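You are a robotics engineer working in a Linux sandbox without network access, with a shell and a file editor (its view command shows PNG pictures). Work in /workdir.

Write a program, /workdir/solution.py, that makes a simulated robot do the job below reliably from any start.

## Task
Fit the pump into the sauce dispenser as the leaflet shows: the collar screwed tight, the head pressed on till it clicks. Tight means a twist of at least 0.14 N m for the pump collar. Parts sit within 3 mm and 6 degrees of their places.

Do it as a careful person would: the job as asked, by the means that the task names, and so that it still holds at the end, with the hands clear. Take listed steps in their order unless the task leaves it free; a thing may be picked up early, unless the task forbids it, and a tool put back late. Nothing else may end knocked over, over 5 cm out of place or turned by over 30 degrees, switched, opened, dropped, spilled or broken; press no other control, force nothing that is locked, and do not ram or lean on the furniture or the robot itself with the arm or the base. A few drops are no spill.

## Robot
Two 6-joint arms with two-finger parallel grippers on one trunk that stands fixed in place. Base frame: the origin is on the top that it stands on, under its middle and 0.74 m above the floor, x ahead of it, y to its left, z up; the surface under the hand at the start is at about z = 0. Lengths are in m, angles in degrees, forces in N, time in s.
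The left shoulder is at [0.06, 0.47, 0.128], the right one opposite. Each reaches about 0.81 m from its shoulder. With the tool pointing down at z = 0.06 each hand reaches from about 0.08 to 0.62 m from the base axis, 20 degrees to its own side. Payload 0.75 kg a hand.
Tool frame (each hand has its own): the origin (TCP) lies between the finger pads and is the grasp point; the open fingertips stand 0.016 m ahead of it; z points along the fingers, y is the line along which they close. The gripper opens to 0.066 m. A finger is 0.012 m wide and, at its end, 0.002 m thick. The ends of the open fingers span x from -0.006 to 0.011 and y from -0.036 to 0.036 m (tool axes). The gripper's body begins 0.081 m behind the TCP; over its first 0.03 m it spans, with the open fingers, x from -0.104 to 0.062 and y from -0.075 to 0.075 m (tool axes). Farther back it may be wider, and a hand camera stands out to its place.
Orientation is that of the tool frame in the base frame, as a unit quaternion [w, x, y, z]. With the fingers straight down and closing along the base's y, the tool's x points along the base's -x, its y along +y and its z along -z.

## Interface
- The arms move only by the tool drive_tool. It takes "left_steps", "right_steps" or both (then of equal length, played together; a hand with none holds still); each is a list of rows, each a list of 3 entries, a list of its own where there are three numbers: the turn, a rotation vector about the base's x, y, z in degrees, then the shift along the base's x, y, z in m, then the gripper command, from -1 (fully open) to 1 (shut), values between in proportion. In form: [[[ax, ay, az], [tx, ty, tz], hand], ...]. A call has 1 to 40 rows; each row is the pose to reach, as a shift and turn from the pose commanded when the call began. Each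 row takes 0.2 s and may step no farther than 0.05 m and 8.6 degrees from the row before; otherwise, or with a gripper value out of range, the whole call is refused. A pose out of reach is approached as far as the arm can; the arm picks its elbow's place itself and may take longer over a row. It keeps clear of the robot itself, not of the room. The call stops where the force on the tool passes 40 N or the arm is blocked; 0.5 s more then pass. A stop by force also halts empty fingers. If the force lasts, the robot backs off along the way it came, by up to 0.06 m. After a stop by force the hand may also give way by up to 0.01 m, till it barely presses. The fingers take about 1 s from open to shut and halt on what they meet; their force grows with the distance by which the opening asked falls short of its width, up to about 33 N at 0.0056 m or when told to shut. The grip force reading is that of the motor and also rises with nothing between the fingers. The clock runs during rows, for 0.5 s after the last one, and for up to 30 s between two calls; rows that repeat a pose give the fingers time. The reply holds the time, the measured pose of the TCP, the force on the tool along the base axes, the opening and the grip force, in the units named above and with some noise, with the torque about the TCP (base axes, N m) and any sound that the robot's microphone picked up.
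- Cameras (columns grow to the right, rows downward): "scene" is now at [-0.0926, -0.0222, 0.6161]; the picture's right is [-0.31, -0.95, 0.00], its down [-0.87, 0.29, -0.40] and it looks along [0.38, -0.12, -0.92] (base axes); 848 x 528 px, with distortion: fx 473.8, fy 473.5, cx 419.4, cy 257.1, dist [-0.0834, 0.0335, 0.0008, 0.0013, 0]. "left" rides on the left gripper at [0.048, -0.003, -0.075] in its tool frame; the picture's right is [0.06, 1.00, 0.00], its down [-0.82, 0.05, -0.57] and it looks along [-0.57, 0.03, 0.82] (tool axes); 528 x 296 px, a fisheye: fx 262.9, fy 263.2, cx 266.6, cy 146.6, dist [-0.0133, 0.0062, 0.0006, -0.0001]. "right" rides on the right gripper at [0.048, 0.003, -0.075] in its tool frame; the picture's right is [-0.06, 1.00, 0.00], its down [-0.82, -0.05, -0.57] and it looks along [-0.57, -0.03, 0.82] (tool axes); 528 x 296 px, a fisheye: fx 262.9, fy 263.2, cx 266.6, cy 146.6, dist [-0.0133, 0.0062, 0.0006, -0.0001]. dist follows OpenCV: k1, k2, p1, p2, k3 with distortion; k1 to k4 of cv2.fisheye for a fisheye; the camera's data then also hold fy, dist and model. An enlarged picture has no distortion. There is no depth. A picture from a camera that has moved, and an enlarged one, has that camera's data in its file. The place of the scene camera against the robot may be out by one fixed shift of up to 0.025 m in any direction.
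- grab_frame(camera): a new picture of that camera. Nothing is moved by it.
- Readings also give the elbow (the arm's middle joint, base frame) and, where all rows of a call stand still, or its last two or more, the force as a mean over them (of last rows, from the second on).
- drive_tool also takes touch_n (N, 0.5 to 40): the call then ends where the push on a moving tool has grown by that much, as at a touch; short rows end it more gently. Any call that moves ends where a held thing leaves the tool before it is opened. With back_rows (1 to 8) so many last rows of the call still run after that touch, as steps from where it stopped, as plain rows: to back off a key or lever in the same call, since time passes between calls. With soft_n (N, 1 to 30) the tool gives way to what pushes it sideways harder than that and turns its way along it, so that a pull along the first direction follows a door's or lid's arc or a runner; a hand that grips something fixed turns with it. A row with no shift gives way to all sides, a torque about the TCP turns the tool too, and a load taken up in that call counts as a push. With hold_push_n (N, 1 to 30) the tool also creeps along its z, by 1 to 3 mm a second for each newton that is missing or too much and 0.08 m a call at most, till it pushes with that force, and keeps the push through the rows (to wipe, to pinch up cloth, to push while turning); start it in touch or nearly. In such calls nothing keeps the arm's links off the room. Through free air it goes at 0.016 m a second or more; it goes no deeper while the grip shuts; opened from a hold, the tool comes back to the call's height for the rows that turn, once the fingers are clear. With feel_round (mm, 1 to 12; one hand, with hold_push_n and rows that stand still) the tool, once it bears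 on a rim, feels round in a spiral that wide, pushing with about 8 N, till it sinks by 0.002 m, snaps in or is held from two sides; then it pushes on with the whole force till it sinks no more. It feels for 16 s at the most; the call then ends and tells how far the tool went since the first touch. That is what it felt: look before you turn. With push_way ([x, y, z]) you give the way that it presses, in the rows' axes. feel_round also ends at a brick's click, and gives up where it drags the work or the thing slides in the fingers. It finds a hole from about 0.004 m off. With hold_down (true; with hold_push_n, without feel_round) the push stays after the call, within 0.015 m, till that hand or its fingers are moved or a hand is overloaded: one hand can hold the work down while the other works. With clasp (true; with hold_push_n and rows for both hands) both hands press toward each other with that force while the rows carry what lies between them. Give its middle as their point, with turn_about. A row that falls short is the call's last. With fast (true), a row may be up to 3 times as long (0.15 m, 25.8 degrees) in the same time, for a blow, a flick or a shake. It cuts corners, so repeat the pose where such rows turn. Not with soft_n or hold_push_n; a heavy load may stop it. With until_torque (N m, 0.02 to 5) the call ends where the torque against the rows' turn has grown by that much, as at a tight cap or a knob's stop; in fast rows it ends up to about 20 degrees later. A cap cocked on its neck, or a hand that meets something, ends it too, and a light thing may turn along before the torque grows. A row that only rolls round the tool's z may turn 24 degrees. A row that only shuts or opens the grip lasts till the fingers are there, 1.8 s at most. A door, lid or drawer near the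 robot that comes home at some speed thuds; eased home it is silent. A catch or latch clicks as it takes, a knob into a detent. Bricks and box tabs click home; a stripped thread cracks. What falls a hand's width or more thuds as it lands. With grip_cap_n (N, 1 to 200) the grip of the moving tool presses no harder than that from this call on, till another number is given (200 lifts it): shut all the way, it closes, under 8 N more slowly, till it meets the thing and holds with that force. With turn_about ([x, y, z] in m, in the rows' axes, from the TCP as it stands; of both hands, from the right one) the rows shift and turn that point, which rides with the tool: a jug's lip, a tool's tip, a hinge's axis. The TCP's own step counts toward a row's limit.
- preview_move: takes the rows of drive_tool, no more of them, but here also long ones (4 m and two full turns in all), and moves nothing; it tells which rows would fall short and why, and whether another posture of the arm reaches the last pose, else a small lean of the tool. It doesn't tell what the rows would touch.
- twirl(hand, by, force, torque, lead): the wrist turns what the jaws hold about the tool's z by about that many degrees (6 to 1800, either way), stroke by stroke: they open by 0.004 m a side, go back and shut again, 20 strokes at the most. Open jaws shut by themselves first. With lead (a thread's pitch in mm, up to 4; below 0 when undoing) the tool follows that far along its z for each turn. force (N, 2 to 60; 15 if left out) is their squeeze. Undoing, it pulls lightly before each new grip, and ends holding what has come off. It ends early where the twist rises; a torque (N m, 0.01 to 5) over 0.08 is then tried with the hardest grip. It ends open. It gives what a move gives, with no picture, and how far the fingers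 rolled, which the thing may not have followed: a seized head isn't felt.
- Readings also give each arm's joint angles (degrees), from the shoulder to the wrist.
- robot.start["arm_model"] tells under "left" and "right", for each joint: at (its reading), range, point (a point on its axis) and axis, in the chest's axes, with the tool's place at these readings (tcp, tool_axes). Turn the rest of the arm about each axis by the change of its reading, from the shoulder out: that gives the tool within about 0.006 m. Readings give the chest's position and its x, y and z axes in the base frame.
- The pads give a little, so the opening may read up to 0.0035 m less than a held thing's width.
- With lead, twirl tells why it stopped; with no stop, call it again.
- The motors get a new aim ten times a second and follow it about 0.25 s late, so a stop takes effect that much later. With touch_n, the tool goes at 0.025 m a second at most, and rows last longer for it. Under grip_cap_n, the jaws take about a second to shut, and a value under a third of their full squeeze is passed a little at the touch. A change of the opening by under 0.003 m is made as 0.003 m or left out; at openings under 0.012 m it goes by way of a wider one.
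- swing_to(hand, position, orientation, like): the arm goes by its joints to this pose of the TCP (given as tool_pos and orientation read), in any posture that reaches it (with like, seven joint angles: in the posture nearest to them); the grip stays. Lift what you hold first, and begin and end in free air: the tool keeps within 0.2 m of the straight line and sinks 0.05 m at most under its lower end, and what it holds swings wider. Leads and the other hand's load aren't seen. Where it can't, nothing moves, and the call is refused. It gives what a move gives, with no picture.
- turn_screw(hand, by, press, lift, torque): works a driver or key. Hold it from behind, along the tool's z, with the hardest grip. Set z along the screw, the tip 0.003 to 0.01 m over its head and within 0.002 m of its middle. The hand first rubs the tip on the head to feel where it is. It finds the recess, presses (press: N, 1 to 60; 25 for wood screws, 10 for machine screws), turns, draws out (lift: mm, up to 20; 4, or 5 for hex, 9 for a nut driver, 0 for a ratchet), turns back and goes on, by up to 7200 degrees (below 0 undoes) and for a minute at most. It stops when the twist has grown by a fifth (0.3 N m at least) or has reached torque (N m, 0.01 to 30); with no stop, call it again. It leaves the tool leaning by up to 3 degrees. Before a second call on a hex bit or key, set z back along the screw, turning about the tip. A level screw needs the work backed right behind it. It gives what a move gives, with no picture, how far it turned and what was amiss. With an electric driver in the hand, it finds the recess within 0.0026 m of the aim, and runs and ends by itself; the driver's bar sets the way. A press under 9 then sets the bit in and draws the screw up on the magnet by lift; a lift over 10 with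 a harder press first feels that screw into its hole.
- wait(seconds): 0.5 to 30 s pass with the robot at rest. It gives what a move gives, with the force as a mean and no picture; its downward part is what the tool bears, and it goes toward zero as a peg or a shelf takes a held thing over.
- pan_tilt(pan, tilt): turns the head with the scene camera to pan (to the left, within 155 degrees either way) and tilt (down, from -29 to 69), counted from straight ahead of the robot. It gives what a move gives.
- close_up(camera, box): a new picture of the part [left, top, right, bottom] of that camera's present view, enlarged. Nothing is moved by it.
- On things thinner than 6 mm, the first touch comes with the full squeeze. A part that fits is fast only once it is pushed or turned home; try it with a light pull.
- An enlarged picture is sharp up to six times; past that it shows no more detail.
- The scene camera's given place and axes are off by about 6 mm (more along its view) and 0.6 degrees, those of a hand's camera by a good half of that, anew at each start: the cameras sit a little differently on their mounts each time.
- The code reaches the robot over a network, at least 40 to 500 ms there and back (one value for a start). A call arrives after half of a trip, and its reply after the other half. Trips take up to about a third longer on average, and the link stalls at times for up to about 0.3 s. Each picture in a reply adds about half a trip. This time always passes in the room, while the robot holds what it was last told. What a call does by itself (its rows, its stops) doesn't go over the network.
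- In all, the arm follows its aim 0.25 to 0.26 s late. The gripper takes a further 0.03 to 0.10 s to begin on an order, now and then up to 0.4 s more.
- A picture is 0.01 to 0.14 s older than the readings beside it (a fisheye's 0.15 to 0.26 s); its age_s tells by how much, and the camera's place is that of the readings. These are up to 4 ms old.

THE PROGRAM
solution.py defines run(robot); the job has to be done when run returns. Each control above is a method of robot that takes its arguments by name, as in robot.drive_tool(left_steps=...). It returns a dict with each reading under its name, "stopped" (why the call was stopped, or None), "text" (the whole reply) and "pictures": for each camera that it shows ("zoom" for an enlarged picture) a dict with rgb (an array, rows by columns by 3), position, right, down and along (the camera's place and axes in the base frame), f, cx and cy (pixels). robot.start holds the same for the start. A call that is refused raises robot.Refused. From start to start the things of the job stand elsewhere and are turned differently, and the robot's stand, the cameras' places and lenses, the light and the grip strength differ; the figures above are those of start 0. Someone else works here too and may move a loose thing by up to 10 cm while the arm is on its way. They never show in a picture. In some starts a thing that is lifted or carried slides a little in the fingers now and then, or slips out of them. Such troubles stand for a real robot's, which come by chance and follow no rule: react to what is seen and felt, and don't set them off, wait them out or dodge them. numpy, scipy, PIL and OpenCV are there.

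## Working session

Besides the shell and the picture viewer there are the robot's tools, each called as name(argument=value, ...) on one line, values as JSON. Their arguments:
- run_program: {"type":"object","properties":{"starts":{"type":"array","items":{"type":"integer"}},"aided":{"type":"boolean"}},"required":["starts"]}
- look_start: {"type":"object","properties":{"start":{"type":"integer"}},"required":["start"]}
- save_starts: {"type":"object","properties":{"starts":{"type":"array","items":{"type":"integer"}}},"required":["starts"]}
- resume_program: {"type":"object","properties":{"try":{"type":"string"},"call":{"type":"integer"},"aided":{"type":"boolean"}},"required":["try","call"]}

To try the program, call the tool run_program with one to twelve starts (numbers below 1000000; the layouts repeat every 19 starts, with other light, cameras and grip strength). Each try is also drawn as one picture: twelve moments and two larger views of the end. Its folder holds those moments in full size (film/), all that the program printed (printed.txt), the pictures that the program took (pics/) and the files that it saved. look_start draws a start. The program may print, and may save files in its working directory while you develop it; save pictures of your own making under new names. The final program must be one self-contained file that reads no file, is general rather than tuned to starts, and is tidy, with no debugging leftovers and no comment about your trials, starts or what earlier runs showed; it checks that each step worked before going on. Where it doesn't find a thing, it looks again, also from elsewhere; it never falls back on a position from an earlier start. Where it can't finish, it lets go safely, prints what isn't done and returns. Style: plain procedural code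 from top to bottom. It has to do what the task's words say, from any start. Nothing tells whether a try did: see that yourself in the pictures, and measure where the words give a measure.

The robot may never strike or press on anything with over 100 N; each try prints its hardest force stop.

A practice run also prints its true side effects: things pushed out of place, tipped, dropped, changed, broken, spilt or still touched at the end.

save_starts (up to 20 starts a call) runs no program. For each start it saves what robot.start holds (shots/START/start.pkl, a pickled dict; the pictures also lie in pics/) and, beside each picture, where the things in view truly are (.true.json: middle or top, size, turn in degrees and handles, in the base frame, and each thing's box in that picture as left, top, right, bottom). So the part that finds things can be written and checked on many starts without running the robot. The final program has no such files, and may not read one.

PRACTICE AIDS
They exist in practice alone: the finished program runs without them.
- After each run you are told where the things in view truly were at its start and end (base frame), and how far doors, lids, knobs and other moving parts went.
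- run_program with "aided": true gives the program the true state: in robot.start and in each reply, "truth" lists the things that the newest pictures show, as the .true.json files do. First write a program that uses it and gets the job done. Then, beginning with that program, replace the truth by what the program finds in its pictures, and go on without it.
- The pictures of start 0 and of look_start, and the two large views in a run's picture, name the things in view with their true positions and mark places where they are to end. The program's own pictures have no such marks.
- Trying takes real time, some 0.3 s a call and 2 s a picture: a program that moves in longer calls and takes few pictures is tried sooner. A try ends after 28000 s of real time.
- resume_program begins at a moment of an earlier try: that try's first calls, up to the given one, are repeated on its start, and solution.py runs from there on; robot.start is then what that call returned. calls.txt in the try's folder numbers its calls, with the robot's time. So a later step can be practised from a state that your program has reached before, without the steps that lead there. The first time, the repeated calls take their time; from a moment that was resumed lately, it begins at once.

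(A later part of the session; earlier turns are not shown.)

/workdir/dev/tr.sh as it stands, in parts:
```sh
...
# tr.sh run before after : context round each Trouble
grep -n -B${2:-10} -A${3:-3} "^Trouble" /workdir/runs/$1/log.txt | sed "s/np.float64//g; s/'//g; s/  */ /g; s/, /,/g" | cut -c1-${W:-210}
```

run_program(starts=[0,2,3,4,6,7,9,10,11,15], aided=true)

```text
start 0: the program ran to its end; ended at 706 s after 643 calls; force stops 1, the hardest at 40 N; side effects: none; picture: runs/039_start0/film.png
truly, at the start (base frame, m): sauce dispenser middle [0.205, -0.024, 0.06], turned -114.0 degrees; pump barrel middle [0.296, 0.135, 0.056], turned -8.0 degrees; pump spring middle [0.136, 0.194, 0.046], turned -64.0 degrees; pump plunger middle [0.162, 0.14, 0.055], turned -64.0 degrees; pump collar middle [0.17, -0.195, 0.019], turned 84.0 degrees; pump head middle [0.075, -0.256, 0.012], turned -94.0 degrees; pump leaflet middle [0.469, 0.251, 0.133], turned -80.0 degrees; pump parts block middle [0.136, 0.194, 0.018], turned -64.0 degrees
truly, at the end (base frame, m): 
Trouble: the head does not show clearly in the fingers.
Trouble: the head does not show clearly in the fingers.
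Trouble: the head does not show clearly in the fingers.
Trouble: the head does not show clearly in the fingers.
Trouble: the head does not show clearly in the fingers.
Trouble: the head does not show clearly in the fingers.
RESULT head 0 140 0.036 False 6
Trouble: the plunger does not show clearly in the fingers.
Trouble: the plunger does not show clearly in the fingers.
Trouble: the plunger does not show clearly in the fingers.
Trouble: the plunger does not show clearly in the fingers.
Trouble: the plunger does not show clearly in the fingers.
Trouble: the plunger does not show clearly in the fingers.
RESULT plunger 1 92 0.043 False 6
Trouble: the spring does not show clearly in the fingers.
Trouble: the spring does not show clearly in the fingers.
Trouble: the spring does not show clearly in the fingers.
Trouble: the spring does not show clearly in the fingers.
Trouble: the spring does not show clearly in the fingers.
Trouble: the spring does not show clearly in the fingers.
RESULT spring 1 90 0.01 False 6
Trouble: the collar does not show clearly in the fingers.
Trouble: the collar does not show clearly in the fingers.
Trouble: the collar does not show clearly in the fingers.
Trouble: the collar does not show clearly in the fingers.
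Trouble: the collar does not show clearly in the fingers.
Trouble: the collar does not show clearly in the fingers.
RESULT collar 1 1 0.161 False 6

start 2: the program ran to its end; ended at 664 s after 570 calls; force stops 0; side effects: none; picture: runs/039_start2/film.png
truly, at the start (base frame, m): sauce dispenser middle [0.156, -0.06, 0.06], turned 52.0 degrees; pump barrel middle [0.027, 0.114, 0.056], turned 105.0 degrees; pump spring middle [0.243, 0.188, 0.046], turned -92.0 degrees; pump plunger middle [0.241, 0.128, 0.055], turned -92.0 degrees; pump collar middle [0.34, -0.136, 0.019], turned 126.0 degrees; pump head middle [0.119, -0.252, 0.012], turned 74.0 degrees; pump leaflet middle [0.424, 0.28, 0.133], turned -98.0 degrees; pump parts block middle [0.243, 0.188, 0.018], turned -92.0 degrees
truly, at the end (base frame, m): sauce dispenser middle [0.13, -0.129, 0.06], turned 54.0 degrees; pump barrel middle [0.029, 0.114, 0.056], turned 102.0 degrees; pump spring middle [0.295, 0.395, 0.01], turned -170.0 degrees; pump plunger middle [0.239, 0.111, 0.043], turned 82.0 degrees; pump collar middle [0.322, -0.123, 0.019], turned 127.0 degrees; pump head middle [0.119, -0.252, 0.012], turned 74.0 degrees; pump parts block middle [0.244, 0.188, 0.018], turned -92.0 degrees; pump leaflet middle [0.424, 0.28, 0.133], turned -98.0 degrees
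Trouble: the collar does not show clearly in the fingers.
Trouble: the collar does not show clearly in the fingers.
Trouble: the collar does not show clearly in the fingers.
Trouble: the collar does not show clearly in the fingers.
Trouble: the collar does not show clearly in the fingers.
Trouble: the collar does not show clearly in the fingers.
RESULT collar 0 0 0.019 False 6
Trouble: the barrel does not show clearly in the fingers.
Trouble: the barrel does not show clearly in the fingers.
Trouble: the barrel does not show clearly in the fingers.
Trouble: the barrel does not show clearly in the fingers.
Trouble: the barrel does not show clearly in the fingers.
Trouble: the barrel does not show clearly in the fingers.
RESULT barrel 0 0 0.056 False 6
Trouble: the spring does not show clearly in the fingers.
Trouble: the spring does not show clearly in the fingers.
Trouble: the spring does not show clearly in the fingers.
Trouble: the spring does not show clearly in the fingers.
Trouble: the spring does not show clearly in the fingers.
Trouble: the spring does not show clearly in the fingers.
RESULT spring 1 90 0.01 False 6
Trouble: the plunger does not show clearly in the fingers.
Trouble: the plunger does not show clearly in the fingers.
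Trouble: the plunger does not show clearly in the fingers.
Trouble: the plunger does not show clearly in the fingers.
Trouble: the plunger does not show clearly in the fingers.
Trouble: the plunger does not show clearly in the fingers.
RESULT plunger 0 92 0.043 False 6

start 3: the program ran to its end; ended at 719 s after 595 calls; force stops 1, the hardest at 40 N; side effects: none; picture: runs/039_start3/film.png
truly, at the start (base frame, m): sauce dispenser middle [0.2, -0.08, 0.06], turned 157.0 degrees; pump barrel middle [0.296, 0.26, 0.056], turned 175.0 degrees; pump spring middle [0.309, 0.144, 0.046], turned -66.0 degrees; pump plunger middle [0.333, 0.089, 0.055], turned -66.0 degrees; pump collar middle [0.345, -0.256, 0.019], turned 42.0 degrees; pump head middle [0.356, -0.386, 0.012], turned -18.0 degrees; pump parts block middle [0.309, 0.144, 0.018], turned -66.0 degrees; pump leaflet middle [0.529, 0.182, 0.133], turned -97.0 degrees
truly, at the end (base frame, m): sauce dispenser middle [0.2, -0.08, 0.06], turned 157.0 degrees; pump barrel middle [0.303, 0.198, 0.092], turned 168.0 degrees; pump spring middle [0.309, 0.144, 0.046], turned -66.0 degrees; pump plunger middle [0.328, -0.101, 0.011], turned 120.0 degrees; pump collar middle [0.204, -0.202, 0.027], turned -30.0 degrees; pump head middle [0.221, -0.331, 0.012], turned 67.0 degrees; pump parts block middle [0.309, 0.144, 0.018], turned -66.0 degrees; pump leaflet middle [0.529, 0.182, 0.133], turned -97.0 degrees
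Trouble: the plunger does not show clearly in the fingers.
Trouble: the plunger does not show clearly in the fingers.
Trouble: the plunger does not show clearly in the fingers.
Trouble: the plunger does not show clearly in the fingers.
Trouble: the plunger does not show clearly in the fingers.
Trouble: the plunger does not show clearly in the fingers.
RESULT plunger 2 67 0.123 False 6
Trouble: the collar does not show clearly in the fingers.
Trouble: the collar does not show clearly in the fingers.
Trouble: the collar does not show clearly in the fingers.
Trouble: the collar does not show clearly in the fingers.
Trouble: the collar does not show clearly in the fingers.
Trouble: the collar does not show clearly in the fingers.
RESULT collar 2 90 0.027 False 6
Trouble: the head does not show clearly in the fingers.
Trouble: the head does not show clearly in the fingers.
Trouble: the head does not show clearly in the fingers.
Trouble: the head does not show clearly in the fingers.
Trouble: the head does not show clearly in the fingers.
Trouble: the head does not show clearly in the fingers.
RESULT head 1 91 0.012 False 6
Trouble: the barrel does not show clearly in the fingers.
Trouble: the barrel does not show clearly in the fingers.
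Trouble: the barrel does not show clearly in the fingers.
Trouble: the barrel does not show clearly in the fingers.
Trouble: the barrel does not show clearly in the fingers.
Trouble: the barrel does not show clearly in the fingers.
RESULT barrel 1 0 0.092 False 6

start 4: the program ran to its end; ended at 679 s after 520 calls; force stops 1, the hardest at 42 N; side effects: none; picture: runs/039_start4/film.png
truly, at the start (base frame, m): sauce dispenser middle [0.322, -0.124, 0.06], turned -54.0 degrees; pump barrel middle [0.147, -0.048, 0.056], turned -130.0 degrees; pump spring middle [0.292, 0.213, 0.046], turned -84.0 degrees; pump plunger middle [0.299, 0.153, 0.055], turned -84.0 degrees; pump collar middle [0.163, -0.137, 0.019], turned 80.0 degrees; pump head middle [0.349, -0.313, 0.012], turned 90.0 degrees; pump parts block middle [0.292, 0.213, 0.018], turned -84.0 degrees; pump leaflet middle [0.517, 0.217, 0.133], turned -90.0 degrees
truly, at the end (base frame, m): sauce dispenser middle [0.322, -0.124, 0.06], turned -54.0 degrees; pump barrel middle [0.446, -0.352, 0.016], turned -142.0 degrees; pump spring middle [0.292, 0.213, 0.046], turned -84.0 degrees; pump plunger middle [0.308, 0.138, 0.043], turned -150.0 degrees; pump collar middle [0.135, -0.11, 0.027], turned 37.0 degrees; pump head middle [0.348, -0.333, 0.012], turned 50.0 degrees; pump parts block middle [0.292, 0.213, 0.018], turned -84.0 degrees; pump leaflet middle [0.517, 0.217, 0.133], turned -90.0 degrees
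Trouble: the barrel does not show clearly in the fingers.
Trouble: the barrel does not show clearly in the fingers.
Trouble: the barrel does not show clearly in the fingers.
Trouble: the barrel does not show clearly in the fingers.
Trouble: the barrel does not show clearly in the fingers.
Trouble: the barrel does not show clearly in the fingers.
RESULT barrel 2 0 0.158 False 6
Trouble: the head does not show clearly in the fingers.
Trouble: the head does not show clearly in the fingers.
Trouble: the head does not show clearly in the fingers.
Trouble: the head does not show clearly in the fingers.
Trouble: the head does not show clearly in the fingers.
Trouble: the head does not show clearly in the fingers.
RESULT head 0 0 0.012 False 6
Trouble: the collar does not show clearly in the fingers.
Trouble: the collar does not show clearly in the fingers.
Trouble: the collar does not show clearly in the fingers.
Trouble: the collar does not show clearly in the fingers.
Trouble: the collar does not show clearly in the fingers.
Trouble: the collar does not show clearly in the fingers.
RESULT collar 0 90 0.027 False 6
Trouble: the plunger does not show clearly in the fingers.
Trouble: the plunger does not show clearly in the fingers.
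Trouble: the plunger does not show clearly in the fingers.
Trouble: the plunger does not show clearly in the fingers.
Trouble: the plunger does not show clearly in the fingers.
Trouble: the plunger does not show clearly in the fingers.
RESULT plunger 0 92 0.043 False 6

start 6: the program ran to its end; ended at 740 s after 677 calls; force stops 3, the hardest at 44 N; side effects: none; picture: runs/039_start6/film.png
truly, at the start (base frame, m): sauce dispenser middle [0.147, -0.078, 0.06], turned 164.0 degrees; pump barrel middle [0.151, 0.108, 0.056], turned 114.0 degrees; pump spring middle [0.074, 0.164, 0.046], turned -91.0 degrees; pump plunger middle [0.073, 0.104, 0.055], turned -91.0 degrees; pump collar middle [0.236, -0.221, 0.019], turned 71.0 degrees; pump head middle [0.03, -0.247, 0.012], turned -139.0 degrees; pump leaflet middle [0.387, 0.207, 0.133], turned -89.0 degrees
truly, at the end (base frame, m): sauce dispenser middle [0.126, -0.136, 0.06], turned 163.0 degrees; pump barrel middle [0.158, 0.019, 0.056], turned 113.0 degrees; pump spring middle [0.087, 0.196, 0.046], turned -21.0 degrees; pump plunger middle [0.072, 0.104, 0.055], turned -91.0 degrees; pump collar middle [0.276, -0.266, 0.019], turned 74.0 degrees; pump head middle [-0.049, -0.143, 0.012], turned -10.0 degrees; pump parts block middle [0.073, 0.164, 0.018], turned -91.0 degrees; pump leaflet middle [0.387, 0.207, 0.133], turned -89.0 degrees
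Trouble: the spring does not show clearly in the fingers.
Trouble: the spring does not show clearly in the fingers.
Trouble: the spring does not show clearly in the fingers.
Trouble: the spring does not show clearly in the fingers.
Trouble: the spring does not show clearly in the fingers.
Trouble: the spring does not show clearly in the fingers.
RESULT spring 0 90 0.046 False 6
Trouble: the barrel does not show clearly in the fingers.
Trouble: the barrel does not show clearly in the fingers.
Trouble: the barrel does not show clearly in the fingers.
Trouble: the barrel does not show clearly in the fingers.
Trouble: the barrel does not show clearly in the fingers.
Trouble: the barrel does not show clearly in the fingers.
RESULT barrel 1 0 0.056 False 6
Trouble: the head does not show clearly in the fingers.
Trouble: the head does not show clearly in the fingers.
Trouble: the head does not show clearly in the fingers.
Trouble: the head does not show clearly in the fingers.
Trouble: the head does not show clearly in the fingers.
Trouble: the head does not show clearly in the fingers.
RESULT head 1 91 0.012 False 6
Trouble: the collar does not show clearly in the fingers.
Trouble: the collar does not show clearly in the fingers.
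Trouble: the collar does not show clearly in the fingers.
Trouble: the collar does not show clearly in the fingers.
Trouble: the collar does not show clearly in the fingers.
Trouble: the collar does not show clearly in the fingers.
RESULT collar 1 0 0.019 False 6

start 7: the program ran to its end; ended at 949 s after 631 calls; force stops 1, the hardest at 40 N; side effects: none; picture: runs/039_start7/film.png
truly, at the start (base frame, m): sauce dispenser middle [0.367, 0.036, 0.06], turned -7.0 degrees; pump barrel middle [0.187, 0.454, 0.056], turned -32.0 degrees; pump spring middle [0.298, 0.238, 0.046], turned -93.0 degrees; pump plunger middle [0.295, 0.178, 0.055], turned -93.0 degrees; pump collar middle [0.536, -0.205, 0.019], turned -54.0 degrees; pump head middle [0.273, -0.135, 0.012], turned -119.0 degrees; pump parts block middle [0.298, 0.238, 0.018], turned -93.0 degrees; pump leaflet middle [0.58, 0.299, 0.133], turned -84.0 degrees
truly, at the end (base frame, m): sauce dispenser middle [0.367, 0.036, 0.06], turned -7.0 degrees; pump barrel middle [0.415, 0.188, 0.016], turned -71.0 degrees; pump spring middle [0.274, 0.184, 0.046], turned 6.0 degrees; pump plunger middle [0.324, 0.131, 0.029], turned 5.0 degrees; pump collar middle [0.536, -0.205, 0.019], turned -54.0 degrees; pump head middle [0.313, -0.093, 0.012], turned 114.0 degrees; pump parts block middle [0.298, 0.238, 0.018], turned -92.0 degrees
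Trouble: the head does not show clearly in the fingers.
Trouble: the head does not show clearly in the fingers.
Trouble: the head does not show clearly in the fingers.
Trouble: the head does not show clearly in the fingers.
Trouble: the head does not show clearly in the fingers.
Trouble: the head does not show clearly in the fingers.
RESULT head 0 90 0.012 False 6
Trouble: the plunger does not show clearly in the fingers.
Trouble: the plunger does not show clearly in the fingers.
Trouble: the plunger does not show clearly in the fingers.
Trouble: the plunger does not show clearly in the fingers.
Trouble: the plunger does not show clearly in the fingers.
Trouble: the plunger does not show clearly in the fingers.
RESULT plunger 1 0 0.029 False 6
Trouble: the spring does not show clearly in the fingers.
Trouble: the spring does not show clearly in the fingers.
Trouble: the spring does not show clearly in the fingers.
Trouble: the spring does not show clearly in the fingers.
Trouble: the spring does not show clearly in the fingers.
Trouble: the spring does not show clearly in the fingers.
RESULT spring 1 90 0.046 False 6
Trouble: the barrel does not show clearly in the fingers.
Trouble: the barrel does not show clearly in the fingers.
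Trouble: the barrel does not show clearly in the fingers.
Trouble: the barrel does not show clearly in the fingers.
Trouble: the barrel does not show clearly in the fingers.
Trouble: the barrel does not show clearly in the fingers.
RESULT barrel 1 84 0.016 False 6

start 9: the program ran to its end; ended at 860 s after 759 calls; force stops 1, the hardest at 40 N; side effects: none; picture: runs/039_start9/film.png
truly, at the start (base frame, m): sauce dispenser middle [0.158, -0.059, 0.06], turned -82.0 degrees; pump barrel middle [0.183, 0.064, 0.056], turned 100.0 degrees; pump spring middle [0.228, 0.219, 0.046], turned -96.0 degrees; pump plunger middle [0.222, 0.159, 0.055], turned -96.0 degrees; pump collar middle [0.306, 0.008, 0.019], turned -15.0 degrees; pump head middle [0.242, -0.189, 0.012], turned 92.0 degrees; pump leaflet middle [0.479, 0.212, 0.133], turned -84.0 degrees; pump parts block middle [0.228, 0.219, 0.018], turned -96.0 degrees
truly, at the end (base frame, m): sauce dispenser middle [0.158, -0.059, 0.06], turned -82.0 degrees; pump barrel middle [0.139, -0.02, 0.158], turned 107.0 degrees; pump spring middle [0.011, 0.151, 0.01], turned -156.0 degrees; pump plunger middle [0.222, 0.159, 0.055], turned -96.0 degrees; pump collar middle [0.322, -0.063, 0.019], turned -15.0 degrees; pump head middle [0.212, 0.009, 0.111], turned 17.0 degrees; pump parts block middle [0.228, 0.219, 0.018], turned -96.0 degrees; pump leaflet middle [0.479, 0.212, 0.133], turned -84.0 degrees
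Trouble: the spring does not show clearly in the fingers.
Trouble: the spring does not show clearly in the fingers.
Trouble: the spring does not show clearly in the fingers.
Trouble: the spring does not show clearly in the fingers.
Trouble: the spring does not show clearly in the fingers.
Trouble: the spring does not show clearly in the fingers.
RESULT spring 2 90 0.112 False 6
Trouble: the head does not show clearly in the fingers.
Trouble: the head does not show clearly in the fingers.
Trouble: the head does not show clearly in the fingers.
Trouble: the head does not show clearly in the fingers.
Trouble: the head does not show clearly in the fingers.
Trouble: the head does not show clearly in the fingers.
RESULT head 2 90 0.111 False 6
Trouble: the collar is not where it was.
Trouble: the collar does not show clearly in the fingers.
Trouble: the collar does not show clearly in the fingers.
Trouble: the collar does not show clearly in the fingers.
Trouble: the collar does not show clearly in the fingers.
Trouble: the collar does not show clearly in the fingers.
Trouble: the collar does not show clearly in the fingers.
RESULT collar 0 0 0.019 False 6
Trouble: the barrel does not show clearly in the fingers.
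Trouble: the barrel does not show clearly in the fingers.
Trouble: the barrel does not show clearly in the fingers.
Trouble: the barrel does not show clearly in the fingers.
Trouble: the barrel does not show clearly in the fingers.
Trouble: the barrel does not show clearly in the fingers.
RESULT barrel 2 0 0.158 False 6

start 10: the program ran to its end; ended at 748 s after 532 calls; force stops 0; side effects: none; picture: runs/039_start10/film.png
truly, at the start (base frame, m): sauce dispenser middle [0.227, -0.015, 0.06], turned 89.0 degrees; pump barrel middle [0.099, 0.305, 0.056], turned -109.0 degrees; pump spring middle [0.145, 0.204, 0.046], turned -73.0 degrees; pump plunger middle [0.163, 0.146, 0.055], turned -73.0 degrees; pump collar middle [0.433, -0.099, 0.019], turned 45.0 degrees; pump head middle [0.152, -0.208, 0.012], turned -10.0 degrees; pump leaflet middle [0.395, 0.337, 0.133], turned -99.0 degrees; pump parts block middle [0.145, 0.204, 0.018], turned -73.0 degrees
truly, at the end (base frame, m): sauce dispenser middle [0.227, -0.015, 0.06], turned 89.0 degrees; pump barrel middle [0.097, 0.303, 0.056], turned -108.0 degrees; pump spring middle [0.217, 0.028, 0.122], turned -78.0 degrees; pump plunger middle [0.222, 0.159, 0.011], turned 135.0 degrees; pump collar middle [0.357, -0.062, 0.019], turned 93.0 degrees; pump head middle [0.152, -0.208, 0.012], turned -10.0 degrees; pump parts block middle [0.145, 0.204, 0.018], turned -73.0 degrees; pump leaflet middle [0.395, 0.337, 0.133], turned -99.0 degrees
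Trouble: the collar does not show clearly in the fingers.
Trouble: the collar does not show clearly in the fingers.
Trouble: the collar does not show clearly in the fingers.
Trouble: the collar does not show clearly in the fingers.
Trouble: the collar does not show clearly in the fingers.
Trouble: the collar does not show clearly in the fingers.
RESULT collar 1 180 0.019 False 6
Trouble: the plunger does not show clearly in the fingers.
Trouble: the plunger does not show clearly in the fingers.
Trouble: the plunger does not show clearly in the fingers.
Trouble: the plunger does not show clearly in the fingers.
Trouble: the plunger does not show clearly in the fingers.
Trouble: the plunger does not show clearly in the fingers.
RESULT plunger 1 90 0.011 False 6
Trouble: the spring does not show clearly in the fingers.
Trouble: the spring does not show clearly in the fingers.
Trouble: the spring does not show clearly in the fingers.
Trouble: the spring does not show clearly in the fingers.
Trouble: the spring does not show clearly in the fingers.
Trouble: the spring does not show clearly in the fingers.
RESULT spring 2 0 0.122 False 6
Trouble: the barrel does not show clearly in the fingers.
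Trouble: the barrel does not show clearly in the fingers.
Trouble: the barrel does not show clearly in the fingers.
Trouble: the barrel does not show clearly in the fingers.
Trouble: the barrel does not show clearly in the fingers.
Trouble: the barrel does not show clearly in the fingers.
RESULT barrel 0 0 0.056 False 6

start 11: the program ran to its end; ended at 801 s after 624 calls; force stops 1, the hardest at 45 N; side effects: none; picture: runs/039_start11/film.png
truly, at the start (base frame, m): sauce dispenser middle [0.235, 0.014, 0.06], turned -85.0 degrees; pump barrel middle [0.068, 0.157, 0.056], turned -156.0 degrees; pump spring middle [0.277, 0.223, 0.046], turned -101.0 degrees; pump plunger middle [0.265, 0.165, 0.055], turned -101.0 degrees; pump collar middle [0.377, -0.057, 0.019], turned -116.0 degrees; pump head middle [0.245, -0.233, 0.012], turned 102.0 degrees; pump parts block middle [0.277, 0.223, 0.018], turned -101.0 degrees; pump leaflet middle [0.468, 0.319, 0.133], turned -96.0 degrees
truly, at the end (base frame, m): sauce dispenser middle [0.235, 0.014, 0.06], turned -85.0 degrees; pump barrel middle [0.186, -0.003, 0.118], turned 172.0 degrees; pump spring middle [0.269, 0.218, 0.046], turned -70.0 degrees; pump plunger middle [0.265, 0.165, 0.055], turned -101.0 degrees; pump collar middle [0.306, -0.131, 0.027], turned 53.0 degrees; pump head middle [0.278, -0.057, 0.114], turned -22.0 degrees; pump parts block middle [0.276, 0.224, 0.018], turned -101.0 degrees; pump leaflet middle [0.468, 0.319, 0.133], turned -96.0 degrees
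Trouble: the head does not show clearly in the fingers.
Trouble: the head does not show clearly in the fingers.
Trouble: the head does not show clearly in the fingers.
Trouble: the head does not show clearly in the fingers.
Trouble: the head does not show clearly in the fingers.
Trouble: the head does not show clearly in the fingers.
RESULT head 2 0 0.114 False 6
Trouble: the collar does not show clearly in the fingers.
Trouble: the collar does not show clearly in the fingers.
Trouble: the collar does not show clearly in the fingers.
Trouble: the collar does not show clearly in the fingers.
Trouble: the collar does not show clearly in the fingers.
Trouble: the collar does not show clearly in the fingers.
RESULT collar 1 90 0.027 False 6
Trouble: the barrel does not show clearly in the fingers.
Trouble: the barrel does not show clearly in the fingers.
Trouble: the barrel does not show clearly in the fingers.
Trouble: the barrel does not show clearly in the fingers.
Trouble: the barrel does not show clearly in the fingers.
Trouble: the barrel does not show clearly in the fingers.
RESULT barrel 2 0 0.158 False 6
Trouble: the spring does not show clearly in the fingers.
Trouble: the spring does not show clearly in the fingers.
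Trouble: the spring does not show clearly in the fingers.
Trouble: the spring does not show clearly in the fingers.
Trouble: the spring does not show clearly in the fingers.
Trouble: the spring does not show clearly in the fingers.
RESULT spring 1 77 0.046 False 6

start 15: the program ran to its end; ended at 937 s after 567 calls; force stops 2, the hardest at 48 N; side effects: none; picture: runs/039_start15/film.png
truly, at the start (base frame, m): sauce dispenser middle [0.237, -0.032, 0.06], turned -92.0 degrees; pump barrel middle [0.214, 0.144, 0.056], turned -131.0 degrees; pump spring middle [0.304, 0.164, 0.046], turned -98.0 degrees; pump plunger middle [0.295, 0.105, 0.055], turned -98.0 degrees; pump collar middle [0.393, -0.117, 0.019], turned -156.0 degrees; pump head middle [0.381, -0.299, 0.012], turned -126.0 degrees; pump parts block middle [0.304, 0.164, 0.018], turned -98.0 degrees; pump leaflet middle [0.488, 0.195, 0.133], turned -93.0 degrees
truly, at the end (base frame, m): sauce dispenser middle [0.237, -0.032, 0.06], turned -92.0 degrees; pump barrel middle [0.223, 0.088, 0.056], turned -141.0 degrees; pump spring middle [0.296, 0.172, 0.046], turned -134.0 degrees; pump plunger middle [0.294, 0.105, 0.055], turned -98.0 degrees; pump collar middle [0.359, 0.149, 0.027], turned -98.0 degrees; pump head middle [0.376, -0.148, 0.012], turned 66.0 degrees; pump parts block middle [0.302, 0.165, 0.018], turned -98.0 degrees; pump leaflet middle [0.488, 0.195, 0.133], turned -93.0 degrees
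Trouble: the head does not show clearly in the fingers.
Trouble: the head does not show clearly in the fingers.
Trouble: the head does not show clearly in the fingers.
Trouble: the head does not show clearly in the fingers.
Trouble: the head does not show clearly in the fingers.
Trouble: the head does not show clearly in the fingers.
RESULT head 1 0 0.012 False 6
Trouble: the barrel does not show clearly in the fingers.
Trouble: the barrel does not show clearly in the fingers.
Trouble: the barrel does not show clearly in the fingers.
Trouble: the barrel does not show clearly in the fingers.
Trouble: the barrel does not show clearly in the fingers.
Trouble: the barrel does not show clearly in the fingers.
RESULT barrel 1 0 0.056 False 6
Trouble: the collar does not show clearly in the fingers.
Trouble: the collar does not show clearly in the fingers.
Trouble: the collar does not show clearly in the fingers.
Trouble: the collar does not show clearly in the fingers.
Trouble: the collar does not show clearly in the fingers.
Trouble: the collar does not show clearly in the fingers.
RESULT collar 1 90 0.026 False 6
Trouble: the spring does not show clearly in the fingers.
Trouble: the spring does not show clearly in the fingers.
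Trouble: the spring does not show clearly in the fingers.
Trouble: the spring does not show clearly in the fingers.
Trouble: the spring does not show clearly in the fingers.
Trouble: the spring does not show clearly in the fingers.
RESULT spring 0 77 0.046 False 6
```

```bash
cd /workdir && grep -h "^DROPPED" runs/039_*/log.txt | sed "s/'//g; s/, /,/g" | sort | cut -c1-130; for r in runs/039_*; do grep -B4 "force" $r/log.txt | grep -v "m#" | grep -B3 "  call .*force" | sed "s/np.float64//g; s/'//g; s/  */ /g; s/, /,/g" | cut -c1-150 | grep -v "^--" | tail -4 | sed "s#^#${r:9} #"; done | head -40
```

```text
DROPPED barrel 0 [27.9,117.5,45.3] [[0.029,0.114,0.056],102.0,0,[0.0,0.112]] call 175
DROPPED barrel 0 [99.5,298.9,45.7] [[0.097,0.303,0.056],-108.0,0,[0.0,0.112]] call 438
DROPPED barrel 1 [152.1,21.1,115.5] [[0.158,0.019,0.056],113.0,0,[0.0,0.112]] call 198
DROPPED barrel 1 [221.2,87.4,108.9] [[0.223,0.088,0.056],-141.0,0,[0.0,0.112]] call 166
DROPPED barrel 1 [277.1,272.6,114.4] [[0.415,0.188,0.016],-71.0,84,[-0.017,0.049]] call 487
DROPPED barrel 1 [303.5,200.1,74.9] [[0.303,0.198,0.092],168.0,0,[0.036,0.148]] call 463
DROPPED barrel 2 [139.9,-19.2,136.2] [[0.139,-0.02,0.158],107.0,0,[0.102,0.214]] call 599
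DROPPED barrel 2 [220.1,55.3,138.4] [[0.222,0.055,0.158],-135.0,0,[0.102,0.214]] call 352
DROPPED barrel 2 [296.8,-154.7,142.9] [[0.296,-0.157,0.158],-153.0,0,[0.102,0.214]] call 38
DROPPED collar 0 [160.6,-131.0,47.1] [[0.135,-0.11,0.027],37.0,90,[-0.01,0.063]] call 289
DROPPED collar 0 [318.8,-50.9,45.2] [[0.314,-0.057,0.019],-16.0,0,[0.0,0.038]] call 399
DROPPED collar 0 [330.9,-127.9,42.4] [[0.322,-0.123,0.019],127.0,0,[0.0,0.038]] call 41
DROPPED collar 1 [165.3,-191.9,138.7] [[0.167,-0.187,0.161],85.0,1,[0.141,0.18]] call 496
DROPPED collar 1 [234.0,-209.4,172.7] [[0.276,-0.266,0.019],74.0,0,[0.0,0.038]] call 537
DROPPED collar 1 [335.1,-64.7,175.2] [[0.306,-0.131,0.027],53.0,90,[-0.01,0.063]] call 194
DROPPED collar 1 [337.9,-80.0,184.6] [[0.355,0.155,0.026],-95.0,90,[-0.005,0.057]] call 294
DROPPED collar 1 [435.2,-90.4,140.6] [[0.357,-0.062,0.019],93.0,180,[0.0,0.038]] call 39
DROPPED collar 2 [186.1,-120.2,194.4] [[0.204,-0.202,0.027],-30.0,90,[-0.01,0.063]] call 176
DROPPED head 0 [102.4,-254.3,49.7] [[0.148,-0.226,0.036],-47.0,140,[-0.003,0.075]] call 40
DROPPED head 0 [298.9,-148.2,44.2] [[0.313,-0.093,0.012],114.0,90,[-0.013,0.037]] call 43
DROPPED head 0 [319.6,-310.2,42.8] [[0.348,-0.333,0.012],50.0,0,[0.0,0.024]] call 157
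DROPPED head 1 [318.6,-137.5,136.2] [[0.376,-0.148,0.012],66.0,0,[0.0,0.024]] call 40
DROPPED head 1 [331.8,-244.5,108.9] [[0.221,-0.331,0.012],67.0,91,[-0.013,0.037]] call 324
DROPPED head 1 [67.0,-216.0,194.4] [[-0.048,-0.146,0.012],-12.0,91,[-0.013,0.037]] call 363
DROPPED head 2 [123.5,-28.8,195.3] [[0.212,0.009,0.111],17.0,90,[0.081,0.14]] call 182
DROPPED head 2 [269.8,-12.8,192.8] [[0.278,-0.057,0.114],-22.0,0,[0.102,0.126]] call 43
DROPPED plunger 0 [235.1,131.4,71.6] [[0.239,0.111,0.043],82.0,92,[0.031,0.055]] call 437
DROPPED plunger 0 [296.2,158.5,75.7] [[0.308,0.138,0.043],-150.0,92,[0.027,0.059]] call 432
DROPPED plunger 1 [164.9,133.4,100.6] [[0.16,0.157,0.043],7.0,92,[0.03,0.056]] call 172
DROPPED plunger 1 [176.0,114.9,90.4] [[0.222,0.159,0.011],135.0,90,[-0.002,0.024]] call 172
DROPPED plunger 1 [316.6,147.2,154.0] [[0.324,0.131,0.029],5.0,0,[0.0,0.058]] call 178
DROPPED plunger 2 [187.2,-121.3,174.5] [[0.215,-0.107,0.123],-108.0,67,[0.098,0.148]] call 47
DROPPED spring 0 [301.5,161.8,69.5] [[0.296,0.172,0.046],-134.0,77,[0.028,0.064]] call 435
DROPPED spring 0 [72.9,160.1,69.7] [[0.087,0.196,0.046],-21.0,90,[0.032,0.06]] call 40
DROPPED spring 1 [137.4,183.2,132.1] [[0.224,0.255,0.01],-175.0,90,[-0.001,0.021]] call 328
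DROPPED spring 1 [244.1,186.5,102.9] [[0.295,0.395,0.01],-170.0,90,[-0.002,0.022]] call 297
DROPPED spring 1 [273.1,226.3,162.6] [[0.269,0.218,0.046],-70.0,77,[0.028,0.063]] call 492
DROPPED spring 1 [323.1,186.0,100.1] [[0.274,0.184,0.046],6.0,90,[0.035,0.057]] call 332
DROPPED spring 2 [141.1,-19.0,153.2] [[0.106,-0.028,0.112],-77.0,90,[0.098,0.126]] call 44
DROPPED spring 2 [218.1,24.6,154.2] [[0.217,0.028,0.122],-78.0,0,[0.102,0.142]] call 310
start0  < bear_down [right,(0.005)] p [422.1,-103.3,18.2] F [-10.5,-13.4,11.7] tw 0.089 w 65.4/0 q6 1 lean [8.5 8.4]
start0  < bear_down [right,(0.005)] p [422.6,-102.7,18.2] F [-15.8,-17.9,17.7] tw 0.373 w 65.4/0 q6 0 lean [8.4 8.4]
start0  < bear_down [right,(0.005)] p [422.4,-102.8,17.8] F [-12.4,-15.5,25.6] tw 0.499 w 65.4/0 q6 0 lean [8.4 8.7]
start0  call 133 drive_tool stopped in row 3 (right hand): the force on the tool passed its limit at 40 N (the readings are from after the stop); the command
start11  < bear_down [right,(0.005)] p [263.9,-153.1,23.1] F [0.7,1.6,5.1] tw 0.051 w 65.4/0 q6 12 lean [8.4 8.4]
start11  < bear_down [right,(0.005)] p [264.2,-153.8,17.7] F [1.0,1.1,5.1] tw -0.068 w 65.4/0 q6 13 lean [8.5 8.1]
start11  < bear_down [right,(0.005)] p [264.5,-153.6,17.5] F [-4.4,-6.4,19.1] tw -0.154 w 65.7/1 q6 14 lean [8.8 8.1]
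start11  call 148 drive_tool stopped in row 4 (right hand): the force on the tool passed its limit at 45 N (the readings are from after the stop); the command
start15  < bear_down [right,(0.005)] p [206.3,-200.4,28.8] F [-0.5,1.2,4.4] tw 0.066 w 65.9/0 q6 51 lean [10.1 5.9]
start15  < bear_down [right,(0.005)] p [205.8,-200.4,21.9] F [0.2,0.1,4.7] tw -0.049 w 65.9/0 q6 52 lean [9.9 5.9]
start15  < bear_down [right,(0.005)] p [205.7,-199.5,20.9] F [-5.1,-8.1,27.8] tw 0.161 w 64.8/0 q6 52 lean [10.7 6. ]
start15  call 399 drive_tool stopped in row 3 (right hand): the force on the tool passed its limit at 48 N (the readings are from after the stop); the command
start3  < bear_down [right,(0.005)] p [-13.7,-159.7,29.1] F [1.1,-5.1,2.5] tw 0.001 w 65.9/0 q6 -63 lean [-16.3 16.5]
start3  < bear_down [right,(0.005)] p [-12.6,-161.4,22.1] F [-0.9,-1.6,2.0] tw 0.054 w 65.9/0 q6 -65 lean [-16.4 16.3]
start3  < bear_down [right,(0.005)] p [-12.4,-161.8,18.7] F [2.7,-5.2,17.7] tw -0.035 w 65.3/0 q6 -66 lean [-16.5 16.5]
start3  call 281 drive_tool stopped in row 3 (right hand): the force on the tool passed its limit at 40 N (the readings are from after the stop); the command
start4  < bear_down [right,(0.004177275451130696)] p [192.5,-14.8,21.5] F [-3.6,-4.2,19.3] tw -0.078 w 65.9/0 q6 73 lean [20.6 12.2]
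start4  < bear_down [right,(0.004168107974699766)] p [192.8,-14.7,21.5] F [-6.4,-17.8,24.2] tw 0.031 w 65.9/0 q6 72 lean [20.1 12. ]
start4  < bear_down [right,(0.004186151017763359)] p [192.7,-14.6,21.0] F [-5.6,-10.8,34.5] tw -0.025 w 65.9/0 q6 72 lean [20.4 12.1]
start4  call 389 drive_tool stopped in row 3 (right hand): the force on the tool passed its limit at 42 N (the readings are from after the stop); the command
start6 > set_down [] call 669 t=727 real=1760
start6  call 672 drive_tool stopped in row 2 (right hand): the force on the tool passed its limit at 44 N (the readings are from after the stop); the command
start6  < bear_down [right,(0.005)] p [-43.4,-142.4,49.6] F [5.1,-16.0,21.7] tw 0.276 w 66.0/2 q6 96 lean [17.1 16.5]
start6  call 674 drive_tool stopped in row 4 (right hand): the force on the tool passed its limit at 40 N (the readings are from after the stop); the command
start7  < bear_down [right,(0.005)] p [196.8,36.9,14.5] F [-4.0,-5.3,14.1] tw -0.009 w 66.1/0 q6 41 lean [14.9 26.7]
start7  < bear_down [right,(0.005)] p [197.0,37.3,14.6] F [-6.0,-22.3,17.8] tw 0.016 w 66.1/0 q6 41 lean [15. 26.6]
start7  < bear_down [right,(0.005)] p [197.0,37.7,14.9] F [-8.5,-26.3,25.0] tw -0.226 w 66.1/0 q6 42 lean [15. 26.7]
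start7  call 140 drive_tool stopped in row 4 (right hand): the force on the tool passed its limit at 40 N (the readings are from after the stop); the command
start9  < bear_down [right,(0.005)] p [372.5,-139.7,20.5] F [-6.5,-7.8,18.3] tw -0.062 w 64.8/0 q6 -56 lean [ 6.2 23. ]
start9  < bear_down [right,(0.005)] p [374.2,-138.4,20.3] F [-15.1,-14.8,20.8] tw -0.147 w 64.4/0 q6 -56 lean [ 6.4 23.1]
start9  < bear_down [right,(0.005)] p [375.3,-138.2,20.5] F [-14.9,-19.1,28.1] tw -0.001 w 66.0/2 q6 -56 lean [ 6.7 23. ]
start9  call 321 drive_tool stopped in row 4 (right hand): the force on the tool passed its limit at 40 N (the readings are from after the stop); the command
```

```bash
cd /workdir && for r in 039_start2 039_start6; do echo $r; grep -n "< survey\|^DROPPED\|^> take\|^> set_down" runs/$r/log.txt | sed "s/np.float64//g; s/'//g; s/  */ /g; s/, /,/g; s/< survey.*dispenser: \(\[[^]]*\]\).*/disp \1/; s/^[0-9]*://" | cut -c1-70 | awk '{k=$1 substr($2,1,4); if (k!=p) print; p=k}'; done
```

```text
039_start2
 disp [155.4,-59.8,0.0,52]
> take [collar] call 16 t=9 real=41
DROPPED collar 0 [330.9,-127.9,42.4] [[0.322,-0.123,0.019],127.0,0,[0.
 disp [155.4,-59.9,0.0,52]
> set_down [] call 127 t=148 real=331
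 disp [155.5,-59.9,0.0,52]
> take [barrel] call 151 t=172 real=394
DROPPED barrel 0 [27.9,117.5,45.3] [[0.029,0.114,0.056],102.0,0,[0.0,0
 disp [155.5,-59.9,0.0,52]
> set_down [] call 247 t=296 real=659
 disp [155.5,-59.9,0.0,52]
> take [spring] call 272 t=320 real=719
DROPPED spring 1 [244.1,186.5,102.9] [[0.295,0.395,0.01],-170.0,90,[-0
 disp [155.4,-59.9,0.0,52]
> set_down [] call 383 t=465 real=1037
 disp [155.5,-59.9,0.0,52]
> take [plunger] call 410 t=487 real=1107
DROPPED plunger 0 [235.1,131.4,71.6] [[0.239,0.111,0.043],82.0,92,[0.0
 disp [128.9,-127.9,0.0,-126]
> set_down [] call 555 t=639 real=1494
039_start6
 disp [147.7,-80.2,0.0,-17]
> take [spring] call 16 t=6 real=45
DROPPED spring 0 [72.9,160.1,69.7] [[0.087,0.196,0.046],-21.0,90,[0.03
 disp [147.7,-80.2,0.0,-17]
 disp [126.1,-137.6,0.0,-18]
> set_down [] call 137 t=179 real=392
 disp [126.1,-137.7,0.0,-18]
> take [barrel] call 168 t=209 real=458
DROPPED barrel 1 [152.1,21.1,115.5] [[0.158,0.019,0.056],113.0,0,[0.0,
 disp [126.1,-137.7,0.0,-18]
> set_down [] call 304 t=352 real=798
 disp [126.1,-137.7,0.0,-18]
> take [head] call 337 t=387 real=880
DROPPED head 1 [67.0,-216.0,194.4] [[-0.048,-0.146,0.012],-12.0,91,[-0
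 disp [126.2,-137.7,0.0,162]
> set_down [] call 482 t=533 real=1284
 disp [126.1,-137.7,0.0,162]
> take [collar] call 515 t=557 real=1370
DROPPED collar 1 [234.0,-209.4,172.7] [[0.276,-0.266,0.019],74.0,0,[0.
 disp [126.1,-137.6,0.0,162]
> set_down [] call 669 t=727 real=1760
```

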